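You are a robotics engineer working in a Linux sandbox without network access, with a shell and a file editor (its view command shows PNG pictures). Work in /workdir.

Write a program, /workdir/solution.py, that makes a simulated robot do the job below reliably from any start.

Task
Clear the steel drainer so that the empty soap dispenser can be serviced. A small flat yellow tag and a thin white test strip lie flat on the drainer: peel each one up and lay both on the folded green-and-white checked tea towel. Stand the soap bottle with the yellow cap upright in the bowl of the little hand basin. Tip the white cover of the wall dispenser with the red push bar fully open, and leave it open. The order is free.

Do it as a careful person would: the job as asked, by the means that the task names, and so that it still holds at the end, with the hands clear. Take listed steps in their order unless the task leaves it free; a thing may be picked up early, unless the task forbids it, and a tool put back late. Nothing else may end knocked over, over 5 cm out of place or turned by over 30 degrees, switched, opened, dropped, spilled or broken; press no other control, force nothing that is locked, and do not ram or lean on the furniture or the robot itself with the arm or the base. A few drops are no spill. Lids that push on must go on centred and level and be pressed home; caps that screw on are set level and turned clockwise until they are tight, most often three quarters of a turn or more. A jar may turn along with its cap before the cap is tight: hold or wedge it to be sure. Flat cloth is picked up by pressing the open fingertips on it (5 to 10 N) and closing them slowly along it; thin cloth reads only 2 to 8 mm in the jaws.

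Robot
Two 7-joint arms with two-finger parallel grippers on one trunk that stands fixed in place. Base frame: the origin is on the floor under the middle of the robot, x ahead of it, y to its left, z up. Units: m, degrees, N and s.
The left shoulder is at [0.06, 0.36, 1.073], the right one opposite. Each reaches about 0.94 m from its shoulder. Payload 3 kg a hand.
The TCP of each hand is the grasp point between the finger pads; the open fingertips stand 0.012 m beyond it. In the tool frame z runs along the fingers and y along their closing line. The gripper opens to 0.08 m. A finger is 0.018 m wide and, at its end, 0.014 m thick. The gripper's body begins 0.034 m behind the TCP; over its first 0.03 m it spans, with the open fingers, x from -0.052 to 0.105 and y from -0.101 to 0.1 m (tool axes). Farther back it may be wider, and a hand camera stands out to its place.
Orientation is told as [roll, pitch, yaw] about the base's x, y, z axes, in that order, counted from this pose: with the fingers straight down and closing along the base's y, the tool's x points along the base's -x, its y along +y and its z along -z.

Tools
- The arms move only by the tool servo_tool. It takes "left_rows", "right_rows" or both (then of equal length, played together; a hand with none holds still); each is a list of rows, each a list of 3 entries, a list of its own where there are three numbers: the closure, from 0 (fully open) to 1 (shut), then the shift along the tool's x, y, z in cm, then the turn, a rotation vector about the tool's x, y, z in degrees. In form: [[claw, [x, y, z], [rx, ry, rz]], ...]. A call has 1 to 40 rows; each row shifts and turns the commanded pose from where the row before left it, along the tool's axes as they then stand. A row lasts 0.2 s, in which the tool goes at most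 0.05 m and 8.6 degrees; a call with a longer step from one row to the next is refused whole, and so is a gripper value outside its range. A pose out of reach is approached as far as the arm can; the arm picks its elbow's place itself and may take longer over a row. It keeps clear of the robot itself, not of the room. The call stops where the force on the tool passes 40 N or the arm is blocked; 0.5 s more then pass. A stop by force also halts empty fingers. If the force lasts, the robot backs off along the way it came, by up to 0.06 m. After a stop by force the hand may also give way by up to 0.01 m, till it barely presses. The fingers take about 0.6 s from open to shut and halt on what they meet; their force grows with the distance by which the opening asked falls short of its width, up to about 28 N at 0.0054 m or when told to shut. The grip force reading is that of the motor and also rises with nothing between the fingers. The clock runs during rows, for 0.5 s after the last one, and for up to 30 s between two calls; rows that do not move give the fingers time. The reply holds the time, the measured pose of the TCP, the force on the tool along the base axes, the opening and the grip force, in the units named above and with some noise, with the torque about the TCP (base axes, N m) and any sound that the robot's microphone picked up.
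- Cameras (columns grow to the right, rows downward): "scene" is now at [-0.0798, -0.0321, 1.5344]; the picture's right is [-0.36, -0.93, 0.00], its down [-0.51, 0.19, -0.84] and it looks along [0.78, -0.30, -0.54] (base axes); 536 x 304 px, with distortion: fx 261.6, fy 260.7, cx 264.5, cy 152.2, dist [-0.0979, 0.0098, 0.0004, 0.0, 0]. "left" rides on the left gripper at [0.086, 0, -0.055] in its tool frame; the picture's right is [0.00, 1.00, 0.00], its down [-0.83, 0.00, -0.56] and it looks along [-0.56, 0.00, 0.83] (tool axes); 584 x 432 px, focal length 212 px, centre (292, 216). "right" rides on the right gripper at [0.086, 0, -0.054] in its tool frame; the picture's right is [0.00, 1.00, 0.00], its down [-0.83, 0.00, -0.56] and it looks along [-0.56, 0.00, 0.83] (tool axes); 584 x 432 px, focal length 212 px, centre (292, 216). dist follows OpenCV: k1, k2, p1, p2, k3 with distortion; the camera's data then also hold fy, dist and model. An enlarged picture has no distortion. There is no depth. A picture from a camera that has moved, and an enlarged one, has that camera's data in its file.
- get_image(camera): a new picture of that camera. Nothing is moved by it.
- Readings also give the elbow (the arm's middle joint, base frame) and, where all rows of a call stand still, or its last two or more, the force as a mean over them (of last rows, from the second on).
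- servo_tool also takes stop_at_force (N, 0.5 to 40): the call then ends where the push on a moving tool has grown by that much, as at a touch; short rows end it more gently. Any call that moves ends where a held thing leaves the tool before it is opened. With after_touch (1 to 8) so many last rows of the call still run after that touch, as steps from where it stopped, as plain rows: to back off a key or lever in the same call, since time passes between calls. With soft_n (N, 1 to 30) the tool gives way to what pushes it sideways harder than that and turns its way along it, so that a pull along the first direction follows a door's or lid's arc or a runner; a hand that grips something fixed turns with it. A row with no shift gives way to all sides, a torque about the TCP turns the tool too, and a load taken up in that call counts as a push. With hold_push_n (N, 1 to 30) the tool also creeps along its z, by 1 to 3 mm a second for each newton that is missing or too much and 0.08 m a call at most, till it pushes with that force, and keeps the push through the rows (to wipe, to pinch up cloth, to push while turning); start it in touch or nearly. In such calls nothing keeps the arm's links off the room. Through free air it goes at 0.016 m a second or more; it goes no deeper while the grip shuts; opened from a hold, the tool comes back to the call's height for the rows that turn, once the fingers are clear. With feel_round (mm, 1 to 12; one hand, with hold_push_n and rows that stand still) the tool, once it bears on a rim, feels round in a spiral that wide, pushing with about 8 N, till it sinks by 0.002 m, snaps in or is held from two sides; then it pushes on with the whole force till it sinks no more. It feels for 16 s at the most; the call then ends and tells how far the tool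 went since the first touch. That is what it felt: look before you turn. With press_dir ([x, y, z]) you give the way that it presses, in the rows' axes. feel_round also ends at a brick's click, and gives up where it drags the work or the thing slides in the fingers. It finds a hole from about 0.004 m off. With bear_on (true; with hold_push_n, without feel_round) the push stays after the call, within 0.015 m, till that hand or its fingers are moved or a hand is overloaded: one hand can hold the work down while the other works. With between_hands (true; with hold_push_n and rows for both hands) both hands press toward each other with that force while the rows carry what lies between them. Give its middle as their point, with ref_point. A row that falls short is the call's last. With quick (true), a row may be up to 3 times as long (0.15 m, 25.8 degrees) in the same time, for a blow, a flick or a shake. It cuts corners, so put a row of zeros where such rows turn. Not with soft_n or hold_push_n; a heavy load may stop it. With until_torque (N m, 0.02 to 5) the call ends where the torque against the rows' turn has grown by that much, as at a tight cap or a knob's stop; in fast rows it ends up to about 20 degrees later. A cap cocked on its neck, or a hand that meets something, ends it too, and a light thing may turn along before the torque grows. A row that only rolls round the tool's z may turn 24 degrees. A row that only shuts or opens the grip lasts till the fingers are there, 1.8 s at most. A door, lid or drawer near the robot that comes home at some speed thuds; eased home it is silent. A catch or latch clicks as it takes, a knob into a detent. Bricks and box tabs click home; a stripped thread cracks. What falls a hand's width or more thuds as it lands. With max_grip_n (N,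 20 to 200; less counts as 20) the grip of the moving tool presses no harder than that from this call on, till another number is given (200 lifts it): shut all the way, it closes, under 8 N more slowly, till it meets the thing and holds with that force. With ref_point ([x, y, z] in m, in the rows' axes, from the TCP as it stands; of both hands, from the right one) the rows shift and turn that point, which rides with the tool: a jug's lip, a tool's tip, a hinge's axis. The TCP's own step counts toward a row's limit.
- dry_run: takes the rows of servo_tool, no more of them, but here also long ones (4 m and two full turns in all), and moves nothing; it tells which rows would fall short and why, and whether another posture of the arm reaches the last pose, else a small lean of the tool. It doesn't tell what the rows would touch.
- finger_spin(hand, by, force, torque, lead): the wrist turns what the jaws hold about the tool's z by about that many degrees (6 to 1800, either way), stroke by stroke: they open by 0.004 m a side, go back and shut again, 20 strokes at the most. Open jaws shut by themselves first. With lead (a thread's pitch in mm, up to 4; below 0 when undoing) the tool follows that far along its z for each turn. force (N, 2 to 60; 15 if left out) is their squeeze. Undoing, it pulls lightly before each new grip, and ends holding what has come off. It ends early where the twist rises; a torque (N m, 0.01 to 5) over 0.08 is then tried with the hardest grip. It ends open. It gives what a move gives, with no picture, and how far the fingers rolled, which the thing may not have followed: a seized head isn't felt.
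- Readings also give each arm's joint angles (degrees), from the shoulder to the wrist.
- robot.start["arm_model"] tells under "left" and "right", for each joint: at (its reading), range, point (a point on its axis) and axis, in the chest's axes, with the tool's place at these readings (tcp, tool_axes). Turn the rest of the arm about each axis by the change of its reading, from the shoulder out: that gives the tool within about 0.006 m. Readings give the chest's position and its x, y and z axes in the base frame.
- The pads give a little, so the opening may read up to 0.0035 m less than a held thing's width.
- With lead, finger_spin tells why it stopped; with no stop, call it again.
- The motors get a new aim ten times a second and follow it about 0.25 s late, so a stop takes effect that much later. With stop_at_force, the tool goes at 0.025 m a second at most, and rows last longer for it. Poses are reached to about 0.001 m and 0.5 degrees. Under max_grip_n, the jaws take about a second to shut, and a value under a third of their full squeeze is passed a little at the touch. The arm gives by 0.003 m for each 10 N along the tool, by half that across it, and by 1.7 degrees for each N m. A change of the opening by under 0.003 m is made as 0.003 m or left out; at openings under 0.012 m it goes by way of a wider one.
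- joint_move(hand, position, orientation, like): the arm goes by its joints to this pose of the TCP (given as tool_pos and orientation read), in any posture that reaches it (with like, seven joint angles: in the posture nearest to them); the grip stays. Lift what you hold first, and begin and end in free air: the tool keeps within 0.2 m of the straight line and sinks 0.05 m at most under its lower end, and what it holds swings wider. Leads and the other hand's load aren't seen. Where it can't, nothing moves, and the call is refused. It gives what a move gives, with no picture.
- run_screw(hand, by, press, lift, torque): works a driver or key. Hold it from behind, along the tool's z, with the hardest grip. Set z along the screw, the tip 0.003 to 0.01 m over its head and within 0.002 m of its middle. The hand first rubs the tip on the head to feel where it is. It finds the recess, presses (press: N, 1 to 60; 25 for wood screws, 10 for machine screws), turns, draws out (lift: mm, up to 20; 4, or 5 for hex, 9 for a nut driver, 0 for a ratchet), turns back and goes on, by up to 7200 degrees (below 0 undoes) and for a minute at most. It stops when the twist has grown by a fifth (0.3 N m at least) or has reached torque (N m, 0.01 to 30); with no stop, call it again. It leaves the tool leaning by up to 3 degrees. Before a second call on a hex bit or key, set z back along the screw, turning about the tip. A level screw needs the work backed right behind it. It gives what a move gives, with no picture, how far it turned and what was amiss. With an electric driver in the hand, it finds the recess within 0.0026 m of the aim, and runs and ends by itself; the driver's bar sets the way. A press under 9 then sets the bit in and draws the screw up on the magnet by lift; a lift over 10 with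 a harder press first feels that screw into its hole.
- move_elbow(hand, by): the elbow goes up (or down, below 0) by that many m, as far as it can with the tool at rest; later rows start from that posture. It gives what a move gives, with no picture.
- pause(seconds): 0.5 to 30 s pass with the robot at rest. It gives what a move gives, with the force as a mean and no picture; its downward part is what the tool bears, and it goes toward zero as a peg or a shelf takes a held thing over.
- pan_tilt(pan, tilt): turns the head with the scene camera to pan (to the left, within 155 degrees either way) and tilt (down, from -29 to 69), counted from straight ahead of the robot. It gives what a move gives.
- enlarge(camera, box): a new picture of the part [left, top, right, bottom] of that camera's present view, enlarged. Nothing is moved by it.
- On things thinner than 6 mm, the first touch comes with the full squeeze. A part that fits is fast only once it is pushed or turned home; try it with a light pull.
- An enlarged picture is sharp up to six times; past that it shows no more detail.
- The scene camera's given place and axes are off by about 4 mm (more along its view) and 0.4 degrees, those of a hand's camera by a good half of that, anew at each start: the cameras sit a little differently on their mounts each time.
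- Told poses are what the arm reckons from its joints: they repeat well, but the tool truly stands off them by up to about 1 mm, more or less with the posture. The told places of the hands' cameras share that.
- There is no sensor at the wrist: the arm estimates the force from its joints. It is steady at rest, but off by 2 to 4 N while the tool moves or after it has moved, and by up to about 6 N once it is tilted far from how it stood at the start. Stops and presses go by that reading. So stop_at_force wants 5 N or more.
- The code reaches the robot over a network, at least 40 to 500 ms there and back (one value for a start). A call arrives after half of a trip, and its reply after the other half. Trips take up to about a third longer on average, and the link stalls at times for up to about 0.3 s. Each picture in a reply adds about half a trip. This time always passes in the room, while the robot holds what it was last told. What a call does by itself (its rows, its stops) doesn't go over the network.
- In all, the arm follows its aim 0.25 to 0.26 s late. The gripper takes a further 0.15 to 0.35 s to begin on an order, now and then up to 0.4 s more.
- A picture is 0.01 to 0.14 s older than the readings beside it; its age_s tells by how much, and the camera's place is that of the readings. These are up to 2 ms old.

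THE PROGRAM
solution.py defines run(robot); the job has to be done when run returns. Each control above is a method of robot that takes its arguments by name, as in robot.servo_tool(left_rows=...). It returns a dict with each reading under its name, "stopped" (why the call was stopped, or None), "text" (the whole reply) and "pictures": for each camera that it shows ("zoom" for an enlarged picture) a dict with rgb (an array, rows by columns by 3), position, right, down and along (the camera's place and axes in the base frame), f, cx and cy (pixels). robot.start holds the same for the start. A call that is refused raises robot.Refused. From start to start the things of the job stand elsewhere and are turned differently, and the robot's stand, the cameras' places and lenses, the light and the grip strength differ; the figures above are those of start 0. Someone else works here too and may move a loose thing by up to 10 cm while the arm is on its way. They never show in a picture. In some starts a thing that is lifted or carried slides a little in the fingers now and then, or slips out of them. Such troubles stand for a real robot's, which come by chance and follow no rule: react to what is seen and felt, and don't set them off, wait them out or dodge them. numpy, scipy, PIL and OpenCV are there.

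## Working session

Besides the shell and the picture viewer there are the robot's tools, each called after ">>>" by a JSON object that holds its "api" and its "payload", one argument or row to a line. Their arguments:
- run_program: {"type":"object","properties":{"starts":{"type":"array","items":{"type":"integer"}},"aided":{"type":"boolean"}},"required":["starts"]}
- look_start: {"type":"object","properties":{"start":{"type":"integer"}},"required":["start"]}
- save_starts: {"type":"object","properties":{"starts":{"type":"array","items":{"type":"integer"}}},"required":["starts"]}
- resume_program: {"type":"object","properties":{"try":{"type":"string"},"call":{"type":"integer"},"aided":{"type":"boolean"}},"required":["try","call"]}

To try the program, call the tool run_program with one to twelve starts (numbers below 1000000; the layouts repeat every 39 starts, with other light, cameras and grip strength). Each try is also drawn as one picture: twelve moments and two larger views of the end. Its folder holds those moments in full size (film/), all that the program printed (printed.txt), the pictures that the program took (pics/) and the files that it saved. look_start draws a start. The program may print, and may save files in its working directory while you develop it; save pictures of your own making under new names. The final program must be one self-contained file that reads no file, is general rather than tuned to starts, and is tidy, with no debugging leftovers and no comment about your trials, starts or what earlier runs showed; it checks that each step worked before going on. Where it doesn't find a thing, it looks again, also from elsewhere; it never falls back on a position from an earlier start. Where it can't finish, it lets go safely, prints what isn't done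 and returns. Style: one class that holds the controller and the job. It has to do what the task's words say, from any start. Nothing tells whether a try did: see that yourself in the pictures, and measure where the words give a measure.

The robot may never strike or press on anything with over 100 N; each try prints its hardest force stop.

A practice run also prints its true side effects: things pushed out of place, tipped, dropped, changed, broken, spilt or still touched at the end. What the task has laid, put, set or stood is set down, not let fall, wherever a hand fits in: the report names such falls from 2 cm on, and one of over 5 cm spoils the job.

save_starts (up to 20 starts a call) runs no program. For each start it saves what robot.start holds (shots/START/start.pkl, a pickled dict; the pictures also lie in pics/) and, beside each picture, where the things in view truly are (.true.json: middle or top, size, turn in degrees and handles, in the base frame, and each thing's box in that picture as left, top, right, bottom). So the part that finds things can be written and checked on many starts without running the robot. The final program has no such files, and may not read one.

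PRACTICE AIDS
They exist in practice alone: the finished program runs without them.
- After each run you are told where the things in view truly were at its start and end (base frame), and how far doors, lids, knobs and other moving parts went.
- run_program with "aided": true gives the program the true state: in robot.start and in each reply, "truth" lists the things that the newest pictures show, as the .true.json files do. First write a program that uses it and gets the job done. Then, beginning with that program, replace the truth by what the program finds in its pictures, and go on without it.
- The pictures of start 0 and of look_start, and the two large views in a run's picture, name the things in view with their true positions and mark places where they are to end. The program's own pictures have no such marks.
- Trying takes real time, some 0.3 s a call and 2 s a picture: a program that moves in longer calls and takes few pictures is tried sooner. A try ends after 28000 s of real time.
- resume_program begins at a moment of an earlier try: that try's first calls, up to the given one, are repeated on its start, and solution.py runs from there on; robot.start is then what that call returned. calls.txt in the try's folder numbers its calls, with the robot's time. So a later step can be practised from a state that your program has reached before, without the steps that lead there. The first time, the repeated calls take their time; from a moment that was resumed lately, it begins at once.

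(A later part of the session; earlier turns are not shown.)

```bash
cd /workdir/dev; cat p1_head.py p1b_vision.py
```

```text
"""Clears the drainer, stands the soap bottle in the hand basin and opens the soap dispenser.

All places are in a room frame that is fitted to the pictures: its origin is on the floor under
the hinge of the soap dispenser, x points into the wall, y to the left along it and z up.
"""
from collections import Counter, namedtuple
from itertools import product

import cv2
import numpy as np
from scipy.optimize import least_squares
from scipy.spatial.transform import Rotation

HANDS = ("left", "right")
UP = np.array([0.0, 0.0, 1.0])
FINGERS_DOWN = np.diag([-1.0, 1.0, -1.0])

# ---- the arm (the left one is the mirror image of the right one)
SHOULDER = np.array([0.06, -0.36, 1.073])
UPPER_ARM = np.array([0.0825, 0.0, 0.316])
FOREARM = np.array([-0.0825, 0.0, 0.384])
WRIST_TO_TCP = np.array([-0.088, 0.0, 0.207])
Q_MIN = np.radians([-164, -99, -164, 6, -164, -33, -209])
Q_MAX = np.radians([164, 99, 164, 174, 164, 179, 119])
READY = (-15, -15, 0, 100, 0, 95, -30)      # a posture from which the work is near
SAG = 0.07                  # for each radian of a joint move, elbow and wrist may sink so much more than the tool
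TIP = 0.012                 # the fingertips stand this far beyond the TCP
FINGER_HALF_WIDTH = 0.009
FINGER_THICKNESS = 0.014
FULL_GAP = 0.08
# what a hand's camera sees of its gripper, in the tool frame: a shut finger, the palm, the back of an open pad
FINGER = np.array([(x, y, z) for x in (-0.011, 0.011)
                   for y, z in ((0, 0.011), (0.015, 0.011), (0, -0.01), (0.008, -0.036), (0.034, -0.036))])
PALM = np.array(list(product((-0.05, 0.021), (-0.15, 0.15), (-0.034, -0.06))))
PAD_EDGE = np.array([(0.01, 0.0488, 0.011), (0.01, 0.0485, -0.006), (-0.008, 0.048, -0.006)])
# balls that cover the arm: link, x, y, z in the link's frame, radius; the fingers come last
BALLS = np.array([
    (1, 0, 0.06, 0, 0.075), (1, 0, -0.06, 0, 0.075), (1, 0, 0, 0.12, 0.062), (1, 0, 0, 0.18, 0.06),
    (2, 0, 0, 0.23, 0.062), (2, 0.04, 0.03, 0.28, 0.06),
    (3, 0, 0.055, 0, 0.065), (3, 0, -0.055, 0, 0.065), (3, -0.045, -0.03, 0.05, 0.06),
    (3, -0.0825, 0, 0.1, 0.06), (4, 0, 0, -0.22, 0.06), (4, 0, 0.04, -0.175, 0.055),
    (4, 0, 0.075, -0.13, 0.04), (4, 0, 0.085, -0.085, 0.04), (4, 0, 0.085, -0.045, 0.04),
    (4, 0, 0.07, 0, 0.06), (5, 0, 0, 0, 0.055), (5, -0.045, 0, 0, 0.055),
    (5, -0.088, 0, -0.025, 0.055), (5, -0.088, 0, 0.02, 0.052), (6, 0, 0, -0.13, 0.05),
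    *[(6, 0, y, -0.122, 0.03) for y in (-0.05, 0.05)],
    *[(6, 0, y, -0.105, 0.025) for y in (-0.08, 0.08)],
    *[(6, 0, y, -0.086, 0.03) for y in (-0.075, -0.038, 0, 0.038, 0.075)],
    *[(6, 0, y, -0.055, 0.023) for y in (-0.082, -0.055, -0.027, 0, 0.027, 0.055, 0.082)],
    (6, -0.036, 0, -0.085, 0.024), (6, 0.05, 0, -0.085, 0.012), (6, 0.086, 0, -0.058, 0.024),
    *[(6, 0, y, -0.008, 0.022) for y in (-0.045, 0, 0.045)]])
FINGER_BALLS = 3
SHOULDER_BALLS = 2
UPPER_ARM_BALLS = 6
FIRST_WRIST_BALL = 15
# balls that cover the head and its mast, in the base frame
MAST = np.array([(-0.12, 0, z, 0.04) for z in np.arange(0.8, 1.5, 0.07)] + [(-0.11, 0, 1.55, 0.12)])

# ---- the fixed furniture, as boxes: x from, x to, y from, y to, z from, z to
DRAINER_Z = 0.912
FURNITURE = {
    "wall": (0.012, 0.5, -2, 3, 0, 3),
    "sink unit": (-0.69, 0.1, 0.158, 2.5, 0, DRAINER_Z),
    "front rim": (-0.69, -0.673, 0.158, 2.5, 0.8, 0.924),
    "side rim": (-0.69, 0.1, 0.158, 0.178, 0.8, 0.924),
    "sink tap": (-0.3, 0.1, 1.1, 1.35, 0.9, 1.3),
    "basin": (-0.295, 0.1, -0.275, 0.148, 0.5, 0.914),
    "basin tap": (-0.1, 0.1, 0.05, 0.135, 0.9, 1.045),
    "spout": (-0.155, -0.07, 0.0, 0.08, 0.99, 1.055),
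    "sanitiser bottle": (-0.072, 0.1, -0.195, -0.095, 0.9, 1.07),
    "soap dispenser": (-0.107, 0.1, -0.065, 0.065, 1.152, 1.42),
    "sanitiser dispenser": (-0.107, 0.1, -0.243, -0.113, 1.152, 1.42),
    "plaster box": (-0.09, 0.1, 0.135, 0.23, 1.275, 1.515),
    "wall cupboard": (-0.37, 0.1, 0.235, 2.5, 1.5, 2.5),
    "paper dispenser": (-0.25, 0.1, -0.16, 0.11, 1.6, 2.1),
    "first aid box": (-0.2, 0.1, -1.0, -0.4, 1.55, 2.1),
    "cabinet": (-0.468, 0.1, -1.5, -0.273, 0, 1.243),
    "cabinet handles": (-0.51, -0.4, -1.0, -0.5, 0, 1.14),
}
OVER_DRAINER = (-0.67, -0.02, 0.16, 0.8, 0.9, 1.06)     # where the bottle may stand
OPEN_COVER = (-0.275, 0.1, -0.065, 0.065, 1.152, 1.53)
DRAINER = (-0.673, -0.012, 0.178, 0.8)      # inside its rims: x from, x to, y from, y to
BASIN = (-0.26, -0.093, -0.25, 0.09)
BASIN_FLOOR = np.array([-0.169, -0.079, 0.78])
BASIN_APPROACH = ((-0.25, 0.13), (-0.235, -0.04))       # round the spout
HINGE = np.array([0.0, 0.0, 1.398])
BAR_EDGE = np.array([-0.088, 0.0, 1.153])   # the red bar's lower back edge, by which the cover is lifted
BAR = np.array([(x, side * y, z) for side in (-1, 1) for x, y, z in (       # the red bar's corners
    (-0.0985, 0.047, 1.203), (-0.09, 0.0466, 1.2034), (-0.092, 0.048, 1.171), (-0.106, 0.047, 1.168),
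    (-0.091, 0.027, 1.1556), (-0.11, 0.0275, 1.154))])
TO_BLUE_BAR = np.array([0.0, -0.178, 0.0])
FULLY_OPEN = np.radians(85)

# ---- the loose things: length, width, height
FALLEN = "fallen bottle"
SIZES = {"towel": (0.152, 0.152, 0.017), "bottle": (0.081, 0.055, 0.144), FALLEN: (0.144, 0.081, 0.055),
         "tag": (0.07, 0.04, 0.002), "strip": (0.16, 0.01, 0.004)}
CAP_WIDTH, CAP_HEIGHT = 0.028, 0.017
# the bottle's cross sections: how far from its middle, width, thickness, radius of the corners
BODY = ((-0.072, 0.077, 0.051, 0.01), (0.035, 0.081, 0.055, 0.01), (0.056, 0.028, 0.028, 0.014))
CAP = ((0.057, 0.027, 0.027, 0.0135), (0.072, 0.027, 0.027, 0.0135))
STRIP_PAD = 0.022           # the length of its orange end
CHECK = 0.034               # from one green stripe of the towel to the next; there are five each way
FLAT = ("tag", "strip")
OVERHANG = {"tag": -0.004, "strip": 0.012}      # the most that each is meant to stand out over the towel
# how each is sought: the height and thickness of what is seen of it (of the bottle, its cap), the turn
# after which it looks the same, the steps of the search in turn and in place, and the least score
Look = namedtuple("Look", "height thickness period swing step sure")
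LOOKS = {"towel": Look(0.008, 0, 90, 5, 0.003, 0.47), "bottle": Look(0.1355, CAP_HEIGHT, 1, 1, 0.002, 0.81),
         FALLEN: Look(0.0265, 0, 360, 6, 0.0025, 0.6),
         "tag": Look(0.001, 0.002, 180, 10, 0.0025, 0.6), "strip": Look(0.002, 0.004, 360, 4, 0.002, 0.71)}
HIDDEN = 0.4                # what a clue counts for where it is out of sight
GLARE = 205                 # nothing white stands out from steel that is as bright as this
TOWEL_Z = DRAINER_Z + SIZES["towel"][2]
CARRY = 0.035               # how high things are carried
LEANS = np.radians([0, -15, 15, -28, -40, -52])
STEPS = {"bottle": "stand the soap bottle in the basin", "tag": "lay the tag on the towel",
         "strip": "lay the test strip on the towel", "cover": "tip the dispenser's cover open"}
CAMERA = np.array([0.086, 0, -0.055])       # in the tool frame
CAMERA_LEAN = np.radians(34)
TRIES = 8                   # for each step

# a shade that is stronger, by about the contrast, at the inner points of a thing than at the outer ones;
# reverse tells how much the opposite contrast counts
Clue = namedtuple("Clue", "shade contrast reverse weight inner outer")
Thing = namedtuple("Thing", "at yaw")       # the middle of its underside, the way of its long side


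class Trouble(Exception):
    """A step did not go as planned."""


def unit(v):
    v = np.asarray(v, float)
    return v / np.linalg.norm(v, axis=-1, keepdims=True)


def turn(axis, angle):
    """Rotation matrices about the x (0), y (1) or z (2) axis."""
    i, j = (axis + 1) % 3, (axis + 2) % 3
    R = np.zeros(np.shape(angle) + (3, 3))
    R[..., axis, axis] = 1
    R[..., i, i] = R[..., j, j] = np.cos(angle)
    R[..., j, i] = np.sin(angle)
    R[..., i, j] = -R[..., j, i]
    return R


def heading(angle):
    return np.stack([np.cos(angle), np.sin(angle), 0.0 * angle], -1)


def wrap(angle, period=2 * np.pi):
    return (angle + period / 2) % period - period / 2


def downward(yaw, lean=0.0):
    """Tool axes with level closing line; the fingers lean towards yaw, away from the camera."""
    return turn(2, yaw) @ turn(1, -lean) @ FINGERS_DOWN


def between(start, end, count):
    """So many poses from start (left out) to end, on the straight way."""
    (p0, R0), (p1, R1) = start, end
    share = np.arange(1, count + 1)[:, None] / count
    swing = Rotation.from_matrix(R0.T @ R1).as_rotvec()
    return p0 + share * (p1 - p0), R0 @ Rotation.from_rotvec(share * swing).as_matrix()


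def steps(start, end, length, angle):
    """The number of steps of at most this length and angle from one pose to another."""
    swing = np.arccos(np.clip((np.trace(start[1].T @ end[1]) - 1) / 2, -1, 1))
    return max(1, int(np.ceil(max(np.linalg.norm(end[0] - start[0]) / length, swing / angle))))


def tips_below(lean):
    """How far the lowest edge of leaning fingers is under the TCP."""
    return TIP * np.cos(lean) + FINGER_HALF_WIDTH * abs(np.sin(lean))


def lean_cost(lean):
    """Upright fingers grip best; the greatest lean is only for the edge of the reach."""
    return abs(lean) + 3 * (lean == LEANS[-1])


def raised(pose, height, back=0.0):
    """The pose moved up, and back along the fingers."""
    return pose[0] + height * UP - back * pose[1][:, 2], pose[1]


def carried(pose, start, end):
    """The pose moved along with a thing that goes from start to end."""
    R = turn(2, end.yaw - start.yaw)
    return end.at + R @ (pose[0] - start.at), R @ pose[1]


def outline(thing, length, width):
    """Points round a level rectangle; thing.at may hold many places."""
    edge = [(u, v, 0) for u in np.linspace(-1, 1, 9) for v in (-1, 0, 1) if abs(u) == 1 or v]
    return thing.at[..., None, :] + (np.array(edge) * [length / 2, width / 2, 0]) @ turn(2, thing.yaw).T


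def outside(points, thing, length, width):
    """How far points are outside a level rectangle; below zero they are inside."""
    over = np.abs((points - thing.at) @ turn(2, thing.yaw))[..., :2] - [length / 2, width / 2]
    return np.linalg.norm(np.maximum(over, 0), axis=-1) + np.minimum(over.max(-1), 0)


def tiles(count):
    """The middles of so many by so many equal parts of the drainer."""
    x, y = (np.linspace(low, high, 2 * count + 1)[1::2] for low, high in (DRAINER[:2], DRAINER[2:]))
    return np.array(list(product(x, y, [DRAINER_Z])))


def towel_high(thing):
    """Whether a flat thing lies at the height of the towel's top."""
    return thing.at[2] > TOWEL_Z - 0.005


def fingerprints(thing, gap):
    """Points round the two fingertips that stand on either side of a thing."""
    aside = (gap + FINGER_THICKNESS) / 2 * heading(thing.yaw + np.pi / 2)
    return np.concatenate([outline(Thing(thing.at + side * aside, thing.yaw), 2 * FINGER_HALF_WIDTH, FINGER_THICKNESS)
                           for side in (-1, 1)], -2)


# ---------------------------------------------------------------------- finding things in pictures

def project(view, points):
    local = (points - view["position"]) @ view["axes"]
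    return view["f"] * local[..., :2] / np.maximum(local[..., 2:], 1e-3) + [view["cx"], view["cy"]]


def sights(view, pixels):
    """The lines of sight through pixels."""
    flat = (np.asarray(pixels, float) - [view["cx"], view["cy"]]) / view["f"]
    return unit(np.concatenate([flat, np.ones_like(flat[..., :1])], -1) @ view["axes"].T)


def shades(rgb):
    """Measures of colour whose contrasts depend on neither the exposure nor the colour cast."""
    r, g, b = np.log(np.moveaxis(rgb, -1, 0) + np.float32(10))
    return {"yellow": (r + g) / 2 - b, "green": g - r, "white": b, "red": r - g - abs(g - b), "blue": b - r}


def edge(shade, contrast, weight, start, end, count, margin, reverse=0.0):
    """A clue across a straight edge that has the thing to its left."""
    points = np.linspace(start, end, 2 * count + 1)[1::2]
    out = margin * unit([end[1] - start[1], start[0] - end[0]])
    return Clue(shade, contrast, reverse, weight, points - out, points + out)


def silhouette(sections, eye, count, margin):
    """Points inside and outside a lying solid's outline, as the eye sees it at the level of its axis."""
    ways = heading(np.radians(np.arange(15, 360, 30)))[:, :2]
    solid = np.array([(x, *(radius * way + np.sign(way) * (np.array(size) / 2 - radius)))
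                      for x, *size, radius in sections for way in ways])
    flat = eye[:2] + (solid - eye)[:, :2] * eye[2] / (eye[2] - solid[:, 2:])
    hull = cv2.convexHull(np.float32(flat))[:, 0]
    hull = np.vstack([hull, hull[:1]])
    along = np.append(0, np.cumsum(np.linalg.norm(np.diff(hull, axis=0), axis=1)))
    marks = np.array([np.interp(np.linspace(0, along[-1], count + 1), along, side) for side in hull.T]).T
    points, out = (marks[1:] + marks[:-1]) / 2, margin * unit(np.diff(marks, axis=0))[:, ::-1] * [1, -1]
    return points - out, points + out


def clues(name, margin, eye):
    """What a thing looks like from above, probed so far to either side of its edges."""
    if name == FALLEN:
        cap, body = silhouette(CAP, eye, 12, margin), silhouette(BODY, eye, 48, margin)
        return [Clue("yellow", 0.35, 0, 0.4, *cap),
                *[Clue("white", 0.1, 1, 0.1, *part) for part in zip(*(np.split(side, 6) for side in body))]]
    if name == "bottle":
        rim = heading(np.radians(np.arange(24) * 15 - 37.5))[:, :2].reshape(4, 6, 2)
        return [Clue("yellow", 0.35, 0, 0.25, arc * (CAP_WIDTH / 2 - margin), arc * (CAP_WIDTH / 2 + margin))
                for arc in rim]
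    if name == "towel":
        spots, cells = (np.array(list(product(np.arange(-last, last + 1), repeat=2))) * CHECK for last in (2, 1.5))
        ways = CHECK / 2 * np.array([(1, 0), (0, 1), (-1, 0), (0, -1)])
        return ([Clue("green", 0.1, 0, 0.375, spots, spots + np.where(spots > 0, -way, way)) for way in ways[:2]]
                + [Clue("white", 0.09, 0, 0.0625, cells, cells + way) for way in ways])
    x, y = np.array(SIZES[name][:2]) / 2
    if name == "tag":
        corners = [(x, -y), (x, y), (-x, y), (-x, -y), (x, -y)]
        return [edge("yellow", 0.45, 0.25, a, b, 5, margin) for a, b in zip(corners, corners[1:])]
    pad, half = x - STRIP_PAD, -STRIP_PAD / 2
    tip = [(pad, -y), (x, -y), (x, y), (pad, y), (pad, -y)]
    shaft = [(pad, y), (half, y), (-x, y), (-x, -y), (half, -y), (pad, -y)]
    return ([edge("yellow", 0.2, 0.1, a, b, 2, margin) for a, b in zip(tip, tip[1:])]
            + [edge("white", 0.1, 0.12, a, b, count, margin, 0.7)
               for a, b, count in zip(shaft, shaft[1:], (6, 6, 2, 6, 6))])


def match(view, name, around, radius, yaws, step):
    """How well a thing fits the picture at the places of a level grid: scores, best yaws, places."""
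    height, thickness = LOOKS[name].height, LOOKS[name].thickness
    count, border = int(radius / step), int((SIZES[name][0] * 0.6 + SIZES[name][1] * 0.2 + 0.02) / step)
    ticks = np.arange(-count - border, count + border + 1) * step
    grid = np.stack(np.broadcast_arrays(ticks[:, None], ticks, height), -1) + around
    sight = around + height * UP - view["position"]
    rgb = cv2.GaussianBlur(view["rgb"], (0, 0), 0.3 + 0.4 * step * view["f"] / np.linalg.norm(sight))
    pixels = project(view, grid).astype(np.float32)
    top = cv2.remap(rgb.astype(np.float32), pixels, None, cv2.INTER_LINEAR)
    maps = shades(top)
    maps["green"] = cv2.dilate(maps["green"], np.ones((3, 3)))              # the towel's check is wavy,
    maps["green"][(maps["yellow"] > 0.9) | (top[..., 0] > 240)] = np.nan    # and the tag or glare may hide it
    for values in maps.values():
        values[cv2.remap(view["free"], pixels, None, cv2.INTER_NEAREST) == 0] = np.nan
    ground = dict(maps, white=np.where(top[..., 2] > GLARE, np.nan, maps["white"]))
    skew = thickness / 2 * sight[:2] / sight[2]

    def window(values, offset):
        i, j = border + np.clip(np.round(offset / step).astype(int), -border, border)
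        return values[i:i + 2 * count + 1, j:j + 2 * count + 1]

    scores = np.zeros((len(yaws), 2 * count + 1, 2 * count + 1), np.float32)
    for score, yaw in zip(scores, yaws):
        R = turn(2, yaw)[:2, :2]
        for clue in clues(name, 1.6 * step, -sight @ turn(2, yaw)):
            total, hidden = np.float32(0), np.float32(0)
            for inner, outer in zip(clue.inner @ R.T, clue.outer @ R.T):
                grown = skew * np.sign((outer - inner) @ skew)
                rise = window(maps[clue.shade], inner + grown) - window(ground[clue.shade], outer + grown)
                seen = np.tanh(rise / clue.contrast)
                total, hidden = total + np.where(np.isnan(seen), 0, seen), hidden + np.isnan(seen)
            total = np.maximum(total, -clue.reverse * total) + HIDDEN * hidden
            score += clue.weight * np.log(np.maximum(total / len(clue.inner), 0.05))
    return np.exp(scores.max(0)), yaws[scores.argmax(0)], window(grid, np.zeros(2)) - height * UP


def candidates(view, name, around, radius):
    """The likeliest places of a thing near a point, each with its score, best first."""
    look = LOOKS[name]
    score, yaw, at = match(view, name, around, radius, np.radians(np.arange(0, look.period, look.swing)), look.step)
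    peaks = np.argwhere(score == cv2.dilate(score, np.ones((11, 11))))
    peaks = peaks[np.argsort(-score[tuple(peaks.T)])[:8]]
    return [(score[i, j], Thing(at[i, j], yaw[i, j])) for i, j in peaks]


def sharpen(view, name, thing):
    """The exact place of a thing that was roughly found."""
    look = LOOKS[name]
    yaws = thing.yaw + np.radians(look.swing) * np.linspace(-1, 1, 11)
    score, yaw, at = match(view, name, thing.at, 2.5 * look.step, yaws, look.step / 3)
    best = np.unravel_index(score.argmax(), score.shape)
    return Thing(at[best], yaw[best])


def mount_error(view, pose):
    """Where a hand's camera truly is, against its told place, by the edges of its open fingers' pads."""
    edges = np.concatenate([np.linspace(a, b, 11)[2:-2] for a, b in zip(PAD_EDGE, PAD_EDGE[1:])])
    bright = cv2.GaussianBlur(shades(view["rgb"])["white"], (0, 0), 0.8)
    best = np.zeros(3)
    for reach in (0.012, 0.0015):
        offsets = best + np.array(list(product(np.linspace(-reach, reach, 21), repeat=3)))
        score = 0
        for side in (-1, 1):
            points = pose[0] + (edges * [1, side, 1] - offsets[:, None]) @ pose[1].T
            pixels = project(view, points).astype(np.float32)
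            finger, pad = (cv2.remap(bright, pixels + np.float32([aside, 0]), None, cv2.INTER_LINEAR)
                           for aside in (2 * side, -2 * side))
            score += np.tanh((finger - pad) / 0.6).mean(-1) / 2
        best = offsets[score.argmax()]
    return best, score.max()


def patches(view, colour):
    """The outlines of the red or the blue patches in a picture, largest first."""
    rgb = cv2.GaussianBlur(view["rgb"].astype(np.float32), (0, 0), 0.7)
    excess = rgb @ np.float32([1, -1, 0] if colour == "red" else [-1, 0, 1])
    _, labels, stats, _ = cv2.connectedComponentsWithStats(np.uint8(shades(rgb)[colour] > 0.4))
    found = []
    for k in 1 + np.argsort(-stats[1:, cv2.CC_STAT_AREA])[:6]:
        if stats[k, cv2.CC_STAT_AREA] > 40:
            near = cv2.dilate(np.uint8(labels == k), np.ones((5, 5))) > 0
            inside = near & (excess > np.percentile(excess[labels == k], 30) / 2)
            found.append(max(cv2.findContours(np.uint8(inside), cv2.RETR_EXTERNAL, cv2.CHAIN_APPROX_SIMPLE)[0],
                             key=cv2.contourArea)[:, 0].astype(float))
    return found


def misfit(view, corners, patch):
    """By how many pixels the silhouette of a solid stands out over a patch, all round."""
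    ways = heading(np.radians(np.arange(0, 360, 15)))[:, :2].T
    return (project(view, corners) @ ways).max(0) - (patch @ ways).max(0) - 0.3


def matching(view, colour, corners):
    """The patch of this colour, if there is one, that has the size of a solid and lies about where it does."""
    size = np.ptp(project(view, corners), axis=0).max()
    misses = [(misfit(view, corners, patch) / size, patch) for patch in patches(view, colour)]
    return [patch for miss, patch in misses
            if np.abs(miss).max() < 0.5 and np.abs(miss + np.roll(miss, len(miss) // 2)).max() < 0.2][:1]


def displacement(view, solids):
    """How far coloured solids (colour and corners) stand off their places in a picture, or None."""
    seen = [(corners, patch) for colour, corners in solids for patch in matching(view, colour, corners)]
    if not seen:
        return None

    def misses(shift):
        return np.concatenate([shift[2:] / 0.003] + [misfit(view, corners + shift, patch) for corners, patch in seen])

    return least_squares(misses, np.zeros(3), x_scale=0.001, loss="soft_l1").x


def red_bar(angle):
    """The red bar's corners when the cover is so far open."""
    return HINGE + (BAR - HINGE) @ turn(1, angle).T


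def bar_pair(view):
    """Where the red and the blue push bar are, if both are in the picture: the room's origin and yaw."""
    def place(patch):
        sight = sights(view, (patch.min(0) + patch.max(0)) / 2)
        return view["position"] + sight * (BAR[:, 2].mean() - view["position"][2]) / sight[2]

    best, least = None, 0.08
    for red, blue in product(patches(view, "red"), patches(view, "blue")):
        apart = place(red) - place(blue)
        yaw = np.arctan2(-apart[0], apart[1])
        origin = (place(red) - turn(2, yaw) @ BAR.mean(0)) * [1, 1, 0]
        miss = max(np.abs(misfit(view, origin + bar @ turn(2, yaw).T, patch)).mean() / np.ptp(patch, axis=0).max()
                   for bar, patch in ((BAR, red), (BAR + TO_BLUE_BAR, blue)))
        if miss < least:
            best, least = (origin, yaw), miss
    return best


def squareness(view):
    """The small turn (a rotation vector) from the frame's axes to the straight edges in a picture."""
    lines = cv2.createLineSegmentDetector().detect(cv2.cvtColor(view["rgb"], cv2.COLOR_RGB2GRAY))[0].reshape(-1, 2, 2)
    lengths = np.linalg.norm(lines[:, 0] - lines[:, 1], axis=-1)
    ends, lengths = sights(view, lines[lengths > 12]), lengths[lengths > 12]
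    normals, slack = unit(np.cross(ends[:, 0], ends[:, 1])), 0.003 + 0.4 / lengths

    def misses(swing):
        return np.abs(normals @ Rotation.from_rotvec(swing).as_matrix()).min(-1) / slack

    start = min((yaw * UP for yaw in np.linspace(-0.2, 0.2, 81)), key=lambda swing: np.log1p(misses(swing) ** 2).sum())
    return least_squares(lambda swing: np.append(misses(swing), swing[:2] / 0.007), start,
                         loss="cauchy", x_scale=0.01).x
```

```bash
cd /workdir/dev; cat p2_motion.py
```

```text
class Job:
    """Sees, plans and moves; each step is checked, and tried again if it went wrong."""

    def __init__(self, robot):
        self.robot = robot
        self.state = robot.start
        self.random = np.random.default_rng(0)
        self.gap = {hand: FULL_GAP for hand in HANDS}
        self.boxes = dict(FURNITURE, bottle=OVER_DRAINER)
        self.rest = {hand: self.joints(hand) for hand in HANDS}
        self.busy = set(HANDS)      # the arms that are not at rest
        self.eye = robot.start["pictures"]["scene"]["position"]
        self.bars_axes = None       # the head's axes when it faces the dispensers
        self.mounts = {camera: np.zeros(3) for camera in ("scene", *HANDS)}     # how far off the cameras sit
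        self.things = {}
        self.vouched = set()        # the things whose places a hand's camera has seen
        self.missed = None          # the thing that a hand's camera last looked for in vain
        self.cover = 0.0            # how far the cover is open
        self.cramped = set()        # flat things that the fingers did not get down beside
        self.begun, self.spoilt = None, []      # the pose from which the last step began; those of failed ones
        self.origin, self.axes = np.zeros(3), np.eye(3)     # the room frame in the base frame

    # ------------------------------------------------------------------ readings

    def call(self, control, **arguments):
        reply = getattr(self.robot, control)(**arguments)
        if "left_tool_pos" in reply:
            self.state = reply
        return reply

    def in_room(self, point):
        return (np.asarray(point) - self.origin) @ self.axes

    def joints(self, hand):
        return np.radians(self.state[hand + "_joint angles"])

    def pose(self, hand):
        R = Rotation.from_euler("xyz", self.state[hand + "_orientation"], degrees=True).as_matrix()
        return self.in_room(self.state[hand + "_tool_pos"]), self.axes.T @ R @ FINGERS_DOWN

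    def opening(self, hand):
        return self.state[hand + "_finger_gap"]

    # ------------------------------------------------------------------ kinematics

    @staticmethod
    def side(hand):
        return -1 if hand == "left" else 1

    def shoulder(self, hand):
        return self.in_room(SHOULDER * [1, self.side(hand), 1])

    def links(self, hand, q):
        """Origins and axes of the seven links; the last one's are the tool's."""
        R, axes = self.axes.T, []
        for i in range(7):
            R = R @ (turn(1, q[..., i]) if i % 2 else turn(2, self.side(hand) * q[..., i]))
            axes.append(R)
        shoulder = np.broadcast_to(self.shoulder(hand), R.shape[:-1])
        elbow = shoulder + axes[2] @ UPPER_ARM
        wrist = elbow + axes[3] @ FOREARM
        tcp = wrist + axes[5] @ WRIST_TO_TCP
        return np.stack([shoulder] * 3 + [elbow, wrist, wrist, tcp], -2), np.stack(axes, -3)

    def postures(self, hand, pose, count=16):
        """Up to so many sets of joint angles that put the tool at this pose."""
        side = self.side(hand)
        q7 = np.arange(Q_MIN[6], Q_MAX[6], np.radians(1.5))
        R6 = pose[1] @ turn(2, -side * q7)
        reach = pose[0] - R6 @ WRIST_TO_TCP - self.shoulder(hand)
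        a, b = np.linalg.norm(UPPER_ARM), np.linalg.norm(FOREARM)
        straight = np.arctan2(UPPER_ARM[0], UPPER_ARM[2]) - np.arctan2(FOREARM[0], FOREARM[2])
        with np.errstate(invalid="ignore"):
            q4 = straight + np.arccos(((reach ** 2).sum(-1) - a * a - b * b) / (2 * a * b))
            from4, from6 = turn(1, -q4) @ UPPER_ARM + FOREARM, np.einsum("nij,ni->nj", R6, reach)
            twist = np.arcsin(-from6[:, 1] / from4[:, 0])
        found = []
        for q5 in (twist, wrap(np.pi - twist)):
            q6 = np.arctan2(from4[:, 0] * np.cos(q5), from4[:, 2]) - np.arctan2(from6[:, 0], from6[:, 2])
            q6 = wrap(q6 - np.pi / 2) + np.pi / 2
            R3 = self.axes @ R6 @ turn(1, -q6) @ turn(2, -q5) @ turn(1, -q4)
            for s in (1, -1):
                q1 = np.arctan2(s * R3[:, 1, 2], s * R3[:, 0, 2])
                q2 = s * np.arccos(np.clip(R3[:, 2, 2], -1, 1))
                q3 = np.arctan2(s * R3[:, 2, 1], -s * R3[:, 2, 0])
                found.append(np.stack([side * q1, q2, side * q3, q4, side * q5, q6, q7], -1))
        q = np.concatenate(found)
        q = q[self.play(q) > np.radians(8)]
        if len(q) > count:
            along = np.cumsum(np.minimum(np.linalg.norm(np.diff(q, axis=0, prepend=q[:1]), axis=1), 0.5))
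            q = q[np.unique(np.searchsorted(along, np.linspace(0, along[-1], count)))]
        return q

    @staticmethod
    def play(q):
        """How far the joints are from their ends, and the elbow from being straight."""
        ends = np.minimum(q - Q_MIN, Q_MAX - q).min(-1)
        return np.minimum(ends, q[..., 3] - np.radians(34))

    def follow(self, hand, q, p, R):
        """The joint angles that the servo goes to from q for a nearby pose, and by what it misses."""
        for _ in range(3):
            origins, axes = self.links(hand, q)
            spin = np.stack([axes[:, i, :, 1] if i % 2 else self.side(hand) * axes[:, i, :, 2]
                             for i in range(7)], 1)
            J = np.concatenate([np.cross(spin, origins[:, 6:] - origins), 0.3 * spin], -1)
            miss = np.concatenate([p - origins[:, 6], 0.15 * np.cross(axes[:, 6], R, axis=1).sum(-1)], -1)
            soft = np.radians(25)
            relief = 0.15 * (np.maximum(Q_MIN + soft - q, 0) - np.maximum(q - Q_MAX + soft, 0))
            rest = miss - np.einsum("nji,nj->ni", J, relief)
            gain = np.linalg.solve(J.transpose(0, 2, 1) @ J + 2e-5 * np.eye(6), rest[..., None])
            q = q + np.clip(relief + (J @ gain)[..., 0], -0.3, 0.3)
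        return q, np.linalg.norm(miss, axis=-1)

    def balls(self, hand, q):
        """The middles of the balls that cover the arm."""
        origins, axes = self.links(hand, q)
        link = BALLS[:, 0].astype(int)
        offsets = BALLS[:, 1:4] * [1, self.side(hand), 1]
        return origins[..., link, :] + (axes[..., link, :, :] @ offsets[..., None])[..., 0]

    def clearance(self, hand, q, at_work=False, ignore=()):
        """The least distance of the arm from the furniture and the rest of the robot.

        At work the fingers are meant to touch things, and the other arm stands at rest.
        """
        count = len(BALLS) - (FINGER_BALLS if at_work else 0)
        centres, radii = self.balls(hand, q)[:, :count].astype(np.float32), BALLS[:count, 4]
        least = np.full(len(q), np.inf)
        for name, box in self.boxes.items():
            if name not in ignore:
                low, high = np.float32(box[0::2]), np.float32(box[1::2])
                out = centres - np.clip(centres, low, high)
                gaps = np.sqrt(np.einsum("nbi,nbi->nb", out, out)) - radii
                least = np.minimum(least, gaps[:, SHOULDER_BALLS:].min(-1))

        def apart(points, sizes, others, other_sizes):
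            squares = ((points ** 2).sum(-1)[..., None] + (others ** 2).sum(-1)[..., None, :]
                       - 2 * points @ np.swapaxes(others, -1, -2))
            return (np.sqrt(np.abs(squares)) - sizes[:, None] - other_sizes).min((-1, -2))

        other = HANDS[hand == "left"]
        other_q = self.rest[other] if at_work else self.joints(other)
        body = np.vstack([self.balls(other, other_q), self.in_room(MAST[:, :3]),
                          self.shoulder(other) - 0.17 * UP])
        body_radii = np.concatenate([BALLS[:, 4], MAST[:, 3], [0.08]])
        mount = centres[:, :SHOULDER_BALLS].mean(1, keepdims=True) - 0.15 * UP
        own = np.concatenate([centres[:, :UPPER_ARM_BALLS], mount], 1)
        own_radii = np.append(radii[:UPPER_ARM_BALLS], 0.075)
        wrist = slice(FIRST_WRIST_BALL, None)
        return np.minimum.reduce([least, apart(centres, radii, body, body_radii) - 0.03,
                                  apart(centres[:, wrist], radii[wrist], own, own_radii)])

    # ------------------------------------------------------------------ planning

    def rehearse(self, hand, q, ways, ignore=()):
        """Least clearance and joint play of the arm along ways (lists of poses), one from each q."""
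        distinct = {id(way): way for way in ways}
        index = np.array([list(distinct).index(id(way)) for way in ways])
        room, play = self.clearance(hand, q, True, ignore), self.play(q)
        q = q.copy()
        for leg in range(1, len(ways[0])):
            count = max(steps(way[leg - 1], way[leg], 0.035, 0.2) for way in distinct.values())
            poses = [between(way[leg - 1], way[leg], count) for way in distinct.values()]
            p, R = (np.array([pose[k] for pose in poses]) for k in (0, 1))
            for i in range(count):
                alive = np.flatnonzero((room > 0) & (play > 0))
                if not len(alive):
                    return room, play
                q[alive], miss = self.follow(hand, q[alive], p[index[alive], i], R[index[alive], i])
                room[alive] = np.minimum(room[alive], self.clearance(hand, q[alive], True, ignore))
                play[alive] = np.minimum(play[alive], np.where(miss < 0.001, self.play(q[alive]), -1))
        return room, play

    def choose(self, options, ignore=(), from_here=False):
        """The best of the options (dicts with hand, way and cost) and the posture to begin it in."""
        best, best_cost = None, np.inf
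        for option, pose in product(options, self.spoilt):
            option["cost"] += steps(option["way"][0], pose, 0.06, 0.2) == 1
        options = sorted(options, key=lambda option: option["cost"])
        options = [option for option in options if self.within_reach(option["hand"], option["way"])]
        for first in range(0, len(options), 24):
            if options[first]["cost"] > best_cost - 0.15:
                break
            for hand in HANDS:
                pairs = [(option, q) for option in options[first:first + 24] if option["hand"] == hand
                         for q in ([self.joints(hand)] if from_here else self.postures(hand, option["way"][0]))]
                if not pairs:
                    continue
                q = np.array([pair[1] for pair in pairs])
                room, play = self.rehearse(hand, q, [pair[0]["way"] for pair in pairs], ignore)
                cost = (np.array([pair[0]["cost"] for pair in pairs])
                        + 4 * np.clip(1 - room / 0.03, 0, 1) ** 2 + 0.5 * np.clip(1 - room / 0.08, 0, 1)
                        + 3 * np.clip(1 - play / np.radians(24), 0, 1) ** 2
                        + 2 * np.clip(-np.radians(35) - q[:, 1], 0, None)
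                        + 0.08 * np.linalg.norm(q - self.joints(hand), axis=1))
                cost[(room < 0.004) | (play < np.radians(5))] = np.inf
                k = np.argmin(cost)
                if cost[k] < best_cost:
                    best, best_cost = dict(pairs[k][0], q=q[k], room=room[k], play=play[k]), cost[k]
        return best

    def within_reach(self, hand, way):
        """A quick test that the arm is long enough for all poses of a way."""
        for p, R in way:
            flange = p - WRIST_TO_TCP[2] * R[:, 2] - self.shoulder(hand)
            along = flange @ R[:, 2]
            across = np.sqrt(max(flange @ flange - along ** 2, 0)) + WRIST_TO_TCP[0]
            if np.hypot(along, across) > 0.716:
                return False
        return True

    def route(self, hand, goal):
        """Postures that lead clear of everything from the present one to the goal."""
        start = self.joints(hand)
        ends = np.array([start, goal])
        end_room = self.clearance(hand, ends)

        def free(a, b):
            q = a + np.linspace(0, 1, 2 + int(np.abs(b - a).max() / 0.04))[:, None] * (b - a)
            near = end_room - 0.003 + 0.08 * np.linalg.norm(q[:, None] - ends, axis=-1)
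            return (self.clearance(hand, q) >= np.minimum(near.min(-1), 0.045)).all()

        def trace(tree, k):
            return [] if k is None else trace(tree, tree[k][1]) + [tree[k][0]]

        def extend(tree, target):
            k = int(np.argmin([np.linalg.norm(node[0] - target) for node in tree]))
            while True:
                distance = np.linalg.norm(target - tree[k][0])
                q = tree[k][0] + (target - tree[k][0]) * min(1, 0.6 / max(distance, 1e-9))
                if not free(tree[k][0], q):
                    return k, False
                tree.append((q, k))
                k = len(tree) - 1
                if distance <= 0.6:
                    return k, True

        trees, path = ([(start, None)], [(goal, None)]), [start, goal] if free(start, goal) else None
        for attempt in range(1500):
            if path:
                break
            grown, other = trees[attempt % 2], trees[1 - attempt % 2]
            target = start + self.random.random() * (goal - start) + self.random.normal(0, 0.3 + attempt / 300, 7)
            k, _ = extend(grown, np.clip(target, Q_MIN + [0.3, 1.0, 0.3, 0.7, 0.3, 0.3, 0.3], Q_MAX - 0.3))
            m, joined = extend(other, grown[k][0])
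            if joined:
                path = trace(grown, k) + trace(other, m)[-2::-1]
                path = path[::-1] if attempt % 2 else path
        if not path:
            raise Trouble(f"no free way for the {hand} arm")
        short, i = [start], 0
        while i < len(path) - 1:
            i = next((j for j in range(len(path) - 1, i + 1, -1) if free(path[i], path[j])), i + 1)
            short.append(path[i])
        return short

    # ------------------------------------------------------------------ moving

    def travel(self, hand, goal):
        """Goes by the joints to a posture, in legs so short that the arm keeps to the planned way."""
        for longest in np.radians([26, 18, 12, 12]):
            path, stops = self.route(hand, goal), []
            for a, b in zip(path, path[1:]):
                q = np.linspace(a, b, 200)
                elbow, wrist, tool = -np.diff(self.links(hand, q)[0][:, (3, 4, 6), 2], axis=0).T
                sag = np.maximum(elbow, wrist) - np.maximum(tool, 0)
                legs = np.cumsum(np.maximum(np.abs(q[1] - q[0]).max(), sag / SAG) / longest)
                stops += list(q[1:][np.searchsorted(legs, np.linspace(0, legs[-1], 2 + int(legs[-1]))[1:])])
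            if all(self.leg(hand, q) for q in stops):
                return
        raise Trouble(f"the {hand} arm does not reach the planned posture")

    def leg(self, hand, q):
        """One joint move; tells whether the arm came to the posture."""
        origins, axes = self.links(hand, q)
        R = self.axes @ axes[6] @ FINGERS_DOWN
        yaw = np.arctan2(R[1, 0], R[0, 0])
        R = turn(2, -yaw) @ R
        angles = np.degrees([np.arctan2(-R[1, 2], R[1, 1]), np.arctan2(-R[2, 0], R[0, 0]), yaw])
        try:
            reply = self.call("joint_move", hand=hand, position=(self.origin + self.axes @ origins[6]).tolist(),
                              orientation=angles.tolist(), like=np.degrees(q).tolist())
        except self.robot.Refused:
            return False
        if reply["stopped"]:
            raise Trouble(f"the {hand} arm was stopped: {reply['stopped']}")
        return np.linalg.norm(self.links(hand, self.joints(hand))[0] - origins, axis=1).max() < 0.035

    def servo(self, hand, way, length=0.03, angle=0.1, **options):
        """Moves the tool through the poses in straight lines; tells why it was stopped, if it was."""
        claw = float(np.clip(1 - self.gap[hand] / FULL_GAP, 0, 1))
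        rows, last = [], self.pose(hand)
        for pose in way:
            for p, R in zip(*between(last, pose, steps(last, pose, length, angle))):
                swing = Rotation.from_matrix(last[1].T @ R).as_rotvec(degrees=True)
                rows.append([claw, (100 * (p - last[0]) @ last[1]).tolist(), swing.tolist()])
                last = p, R
        for first in range(0, len(rows), 40):
            stopped = self.call("servo_tool", **{hand + "_rows": rows[first:first + 40]}, **options)["stopped"]
            if stopped:
                return stopped
        return None

    def glide(self, hand, way, length=0.03, angle=0.1):
        """Moves the tool through free air and checks that it got there."""
        stopped = self.servo(hand, way, length, angle)
        if stopped or steps(self.pose(hand), way[-1], 0.006, 0.06) > 1:
            raise Trouble(f"the {hand} hand fell short ({stopped or 'out of reach'})")

    def set_gap(self, hand, gap, **options):
        self.gap[hand] = gap
        claw = float(np.clip(1 - gap / FULL_GAP, 0, 1))
        self.call("servo_tool", **{hand + "_rows": [[claw, [0, 0, 0], [0, 0, 0]]] * 2}, **options)
```

```bash
cd /workdir/dev; cat p3_see.py
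```

```text
    # ------------------------------------------------------------------ taking pictures

    def view(self, picture, camera, carrier):
        """A picture with its camera's true place, and the axes of what carries it, in the room frame."""
        axes = np.array([picture[axis] for axis in ("right", "down", "along")]).T
        return dict(picture, position=self.in_room(picture["position"]) + carrier @ self.mounts[camera],
                    axes=self.axes.T @ axes, carrier=carrier, free=np.ones(picture["rgb"].shape[:2], np.uint8))

    def snap(self, hand):
        """A picture of a hand's camera, with the gripper marked as in the way."""
        picture = self.call("get_image", camera=hand)["pictures"][hand]
        p, R = self.pose(hand)
        view = self.view(picture, hand, R)
        finger = FINGER + [0, self.opening(hand) / 2, 0]
        for part in (finger, finger * [1, -1, 1], PALM):
            corners = np.clip(project(view, p + part @ R.T), -3000, 3000).astype(np.int32)
            cv2.fillConvexPoly(view["free"], cv2.convexHull(corners), 0)
        return view

    def head_view(self, pan, tilt, towards=None):
        """Turns the head and takes a picture, enlarged to the given lines of sight (in the base frame)."""
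        scene, tilt = self.robot.start["pictures"]["scene"], np.clip(tilt, *np.radians([-29, 69]))
        self.call("pan_tilt", pan=float(np.degrees(pan)), tilt=float(np.degrees(tilt)))
        head, size = turn(2, pan) @ turn(1, tilt), scene["rgb"].shape[1::-1]
        box = [(0, 0), size]
        if towards is not None:
            ahead, left, up = (towards @ head).T
            flat = np.stack([-left, -up], -1) / ahead[:, None]
            flat *= 1 + scene.get("dist", [0])[0] * np.minimum((flat ** 2).sum(-1, keepdims=True), 1.5)
            pixels = scene["f"] * flat + [scene["cx"], scene["cy"]]
            box = np.clip([pixels.min(0) - 8, pixels.max(0) + 8], 0, size)
        picture = self.call("enlarge", camera="scene", box=np.ravel(box).astype(int).tolist())["pictures"]["zoom"]
        self.eye = picture["position"]
        return self.view(picture, "scene", self.axes.T @ head)

    def gaze(self, points):
        """An enlarged picture of the points, with the head turned to them."""
        towards = unit((np.asarray(points) - self.in_room(self.eye)) @ self.axes.T)
        middle = unit(towards.mean(0))
        return self.head_view(np.arctan2(middle[1], middle[0]), -np.arcsin(middle[2]), towards)

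    def blocked(self, hand, q, points):
        """Whether the arm, in each of these postures, stands between the head and each of the points."""
        eye = self.in_room(self.eye)
        centres = self.balls(hand, q) - eye
        along = np.clip(centres @ unit(points - eye).T, 0, None)
        beside = np.sqrt(np.abs((centres ** 2).sum(-1)[..., None] - along ** 2)) - BALLS[:, 4, None]
        return beside.min(-2) < 0.025

    # ------------------------------------------------------------------ the room and the cover

    def calibrate_hands(self):
        """Measures how each hand's camera sits on its mount."""
        for hand in HANDS:
            view = self.view(self.robot.start["pictures"][hand], hand, self.pose(hand)[1])
            error, fit = mount_error(view, self.pose(hand))
            if fit > 0.6:
                self.mounts[hand] = error

    def find_room(self):
        """Fits the room frame to the dispensers' push bars and to the straight edges round them."""
        along = self.robot.start["pictures"]["scene"]["along"]
        for aside, tilt in product(np.radians([0, -45, 45, -90, 90]), np.radians([30, 10])):
            view = self.head_view(np.arctan2(along[1], along[0]) + aside, tilt)
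            pair = bar_pair(view)
            if pair:
                break
        else:
            raise Trouble("the dispensers are nowhere to be seen")
        self.origin, yaw = pair
        self.axes = turn(2, yaw + squareness(dict(view, axes=turn(2, -yaw) @ view["axes"]))[2])
        view = self.gaze(list(product([-0.1], (-0.26, 0.08), (1.13, 1.23))))
        shift = displacement(view, [("red", BAR), ("blue", BAR + TO_BLUE_BAR)])
        self.bars_axes = view["carrier"]
        if shift is not None:
            self.origin = self.origin + self.axes[:, :2] @ shift[:2]
            self.mounts["scene"] = -shift[2] * UP @ self.bars_axes

    def check_room(self):
        """Has a hand look at the red bar, for the head's camera is not exact enough."""
        options = []
        for hand, yaw, lean, distance in product(HANDS, np.radians([0, -20, 20, -40, 40]),
                                                 np.radians([25, 35, 45]), (0.24, 0.3)):
            R = downward(yaw, lean)
            camera = BAR.mean(0) - distance * downward(yaw, lean + CAMERA_LEAN)[:, 2]
            options.append(dict(hand=hand, way=[(camera - R @ CAMERA, R)], gap=FULL_GAP,
                                cost=abs(yaw) + lean + 5 * distance))
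        self.refine_room(self.take_up(self.choose(options), "look at the dispenser"))

    def read_cover(self, view):
        """Takes the cover's opening from where a picture shows its bar, if it does."""
        angles = np.radians(np.arange(0, 95, 0.5))
        fits = [(np.abs(misfit(view, red_bar(angle), patch)).mean() / np.ptp(patch, axis=0).max(), angle)
                for patch in patches(view, "red") for angle in angles]
        miss, angle = min(fits, default=(1, 0))
        if miss < 0.12:
            self.cover = angle if angle > np.radians(4) else 0.0

    def refine_room(self, hand):
        """Shifts the room frame to where a hand's camera sees the red bar from close by."""
        view = self.snap(hand)
        if "cover" in self.boxes:
            self.read_cover(view)
            return
        shift = displacement(view, [("red", BAR)])
        if shift is None:
            raise Trouble("the hand does not see the red bar")
        shift[2] = 0
        self.origin = self.origin + self.axes @ shift
        self.mounts["scene"] = self.mounts["scene"] + shift @ self.bars_axes

    # ------------------------------------------------------------------ the loose things

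    def may_be(self, view, name, thing):
        """Whether the thing can rest where it seems to be."""
        pixel = project(view, thing.at + LOOKS[name].height * UP)
        x0, x1, y0, y1 = BASIN if thing.at[2] < DRAINER_Z - 0.05 else DRAINER
        if not ((0 < pixel).all() and (pixel < view["rgb"].shape[1::-1]).all()
                and x0 - 0.02 < thing.at[0] < x1 + 0.02 and y0 - 0.02 < thing.at[1] < y1 + 0.05):
            return False
        if name not in FLAT or "towel" not in self.things:
            return True
        sight = thing.at - view["position"]
        crossing = view["position"] + sight * (TOWEL_Z - view["position"][2]) / sight[2]
        off_towel = outside(crossing, self.things["towel"], *SIZES["towel"][:2])
        return (off_towel if towel_high(thing) else -off_towel) < 0.012     # at the edge it may lie aslant

    def sightings(self, view, name, around, radius):
        """The places near a point where a picture may show a thing, with their scores, best first."""
        levels, towel = [DRAINER_Z], self.things.get("towel")
        if name == "bottle":
            levels.append(BASIN_FLOOR[2])
        elif name in FLAT and towel and np.linalg.norm((towel.at - around)[:2]) < 1.5 * radius + 0.11:
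            levels.append(TOWEL_Z)
        return sorted(((score, thing) for level in levels
                       for score, thing in candidates(view, name, np.append(around[:2], level), radius)
                       if self.may_be(view, name, thing)), key=lambda sighting: -sighting[0])

    def recognise(self, view, name, around, radius):
        """The score and the exact place of a thing near a point, or None; the known place is preferred."""
        known = self.things.get(name)

        def expected(thing):
            return known is not None and np.linalg.norm(thing.at - known.at) < 0.016

        def least(thing):
            if expected(thing):
                return max(LOOKS[name].sure - 0.15, HIDDEN + 0.05)
            return LOOKS[name].sure + 0.15 * towel_high(thing)      # the towel's check may deceive

        good = [(score, thing) for score, thing in self.sightings(view, name, around, radius) if score > least(thing)]
        if not good:
            return None
        score, thing = max(good, key=lambda sighting: sighting[0] + 0.08 * expected(sighting[1]))
        thing = sharpen(view, name, thing)
        if known is not None:
            thing = Thing(thing.at, known.yaw + wrap(thing.yaw - known.yaw, np.radians(min(LOOKS[name].period, 180))))
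        return score, thing

    def refind(self, view, name):
        """Finds a known thing again in a picture of a hand's camera, and what lies on it."""
        known = self.things[name]
        found = self.recognise(view, name, known.at, 0.13)
        self.vouched.discard(name)
        if found is None:
            self.missed = name
            del self.things[name]
            raise Trouble(f"the hand does not see the {name} where it was")
        riders = [flat for flat in FLAT if name == "towel" and self.on_towel(flat)]
        self.things[name] = thing = found[1]
        self.vouched.add(name)
        for flat in riders:
            at, yaw = self.things[flat]
            self.things[flat] = Thing(carried((at, np.eye(3)), known, thing)[0], yaw + thing.yaw - known.yaw)
            found = self.recognise(view, flat, self.things[flat].at, 0.04)
            self.vouched.discard(flat)
            if found:
                self.things[flat] = found[1]
                self.vouched.add(flat)
        return thing

    def inspect(self, name, at):
        """Looks closely with the head for a thing at a place."""
        reach = SIZES[name][0] / 2 + 0.045
        view = self.gaze(outline(Thing(at + LOOKS[name].height * UP, 0.0), 2 * reach, 2 * reach))
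        return self.recognise(view, name, at, 0.06)

    def overview(self):
        return self.gaze(list(product(DRAINER[:2], DRAINER[2:], (DRAINER_Z, 1.06))))

    def scan(self, name, overview):
        """Looks closely at the likeliest places of a thing in a picture of the whole drainer."""
        hints = [hint for tile in tiles(3) for hint in self.sightings(overview, name, tile, 0.125)]
        places = []
        for score, thing in sorted(hints, key=lambda hint: -hint[0]):
            if score > 0.25 and len(places) < 4 and all(np.linalg.norm(thing.at - place) > 0.04 for place in places):
                places.append(thing.at)
        if name == "bottle":
            places += [BASIN_FLOOR + [0, y, 0] for y in (-0.05, 0.05)]
        best = None
        for place in places:
            found = self.inspect(name, place)
            if found and (best is None or found[0] > best[0]):
                best = found
            if best and best[0] > min(LOOKS[name].sure + 0.2, 0.9):
                break
        return best

    def survey(self):
        """Looks with the head how everything stands; what it does not make out stays as a hand saw it."""
        overview = None
        self.things.pop(FALLEN, None)
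        for name in ("towel", "bottle", *FLAT):
            known = self.things.get(name)
            found = known and self.inspect(name, known.at)
            if not found and not (known and name in self.vouched):
                self.things.pop(name, None)
                overview = overview or self.overview()
                found = self.scan(name, overview)
            if found:
                self.things[name] = found[1]
        self.boxes.pop("bottle", None)
        if "bottle" in self.undone():
            self.boxes["bottle"] = OVER_DRAINER
        if "cover" in self.boxes:
            self.read_cover(self.gaze(np.vstack([red_bar(angle) for angle in np.radians([-5, 45, 95])])))

    def search(self, name):
        """Looks for a thing with a hand's camera, from over one part of the drainer after another."""
        places = np.vstack([tiles(2), BASIN_FLOOR]) if name == "bottle" else tiles(2)
        in_sight = ~np.any([self.blocked(hand, self.joints(hand), places) for hand in HANDS], 0)
        for place in places[np.argsort(in_sight, kind="stable")]:
            options = []
            for hand, yaw, lean in product(HANDS, np.radians(range(0, 360, 30)), np.radians([0, 20])):
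                pose = raised((np.append(place[:2], DRAINER_Z) - 0.05 * heading(yaw), downward(yaw, lean)), 0, 0.24)
                options.append(dict(hand=hand, way=[pose], cost=lean, gap=FULL_GAP))
            plan = self.choose(options)
            if plan:
                view = self.snap(self.take_up(plan, f"look for the {name}"))
                found = [self.recognise(view, name, place + [x, y, 0], 0.11) for x, y in product((-0.1, 0.1), repeat=2)]
                if any(found):
                    self.things[name] = max(filter(None, found), key=lambda sighting: sighting[0])[1]
                    self.vouched.add(name)
                    return
        raise Trouble(f"the {name} is nowhere to be seen")
```

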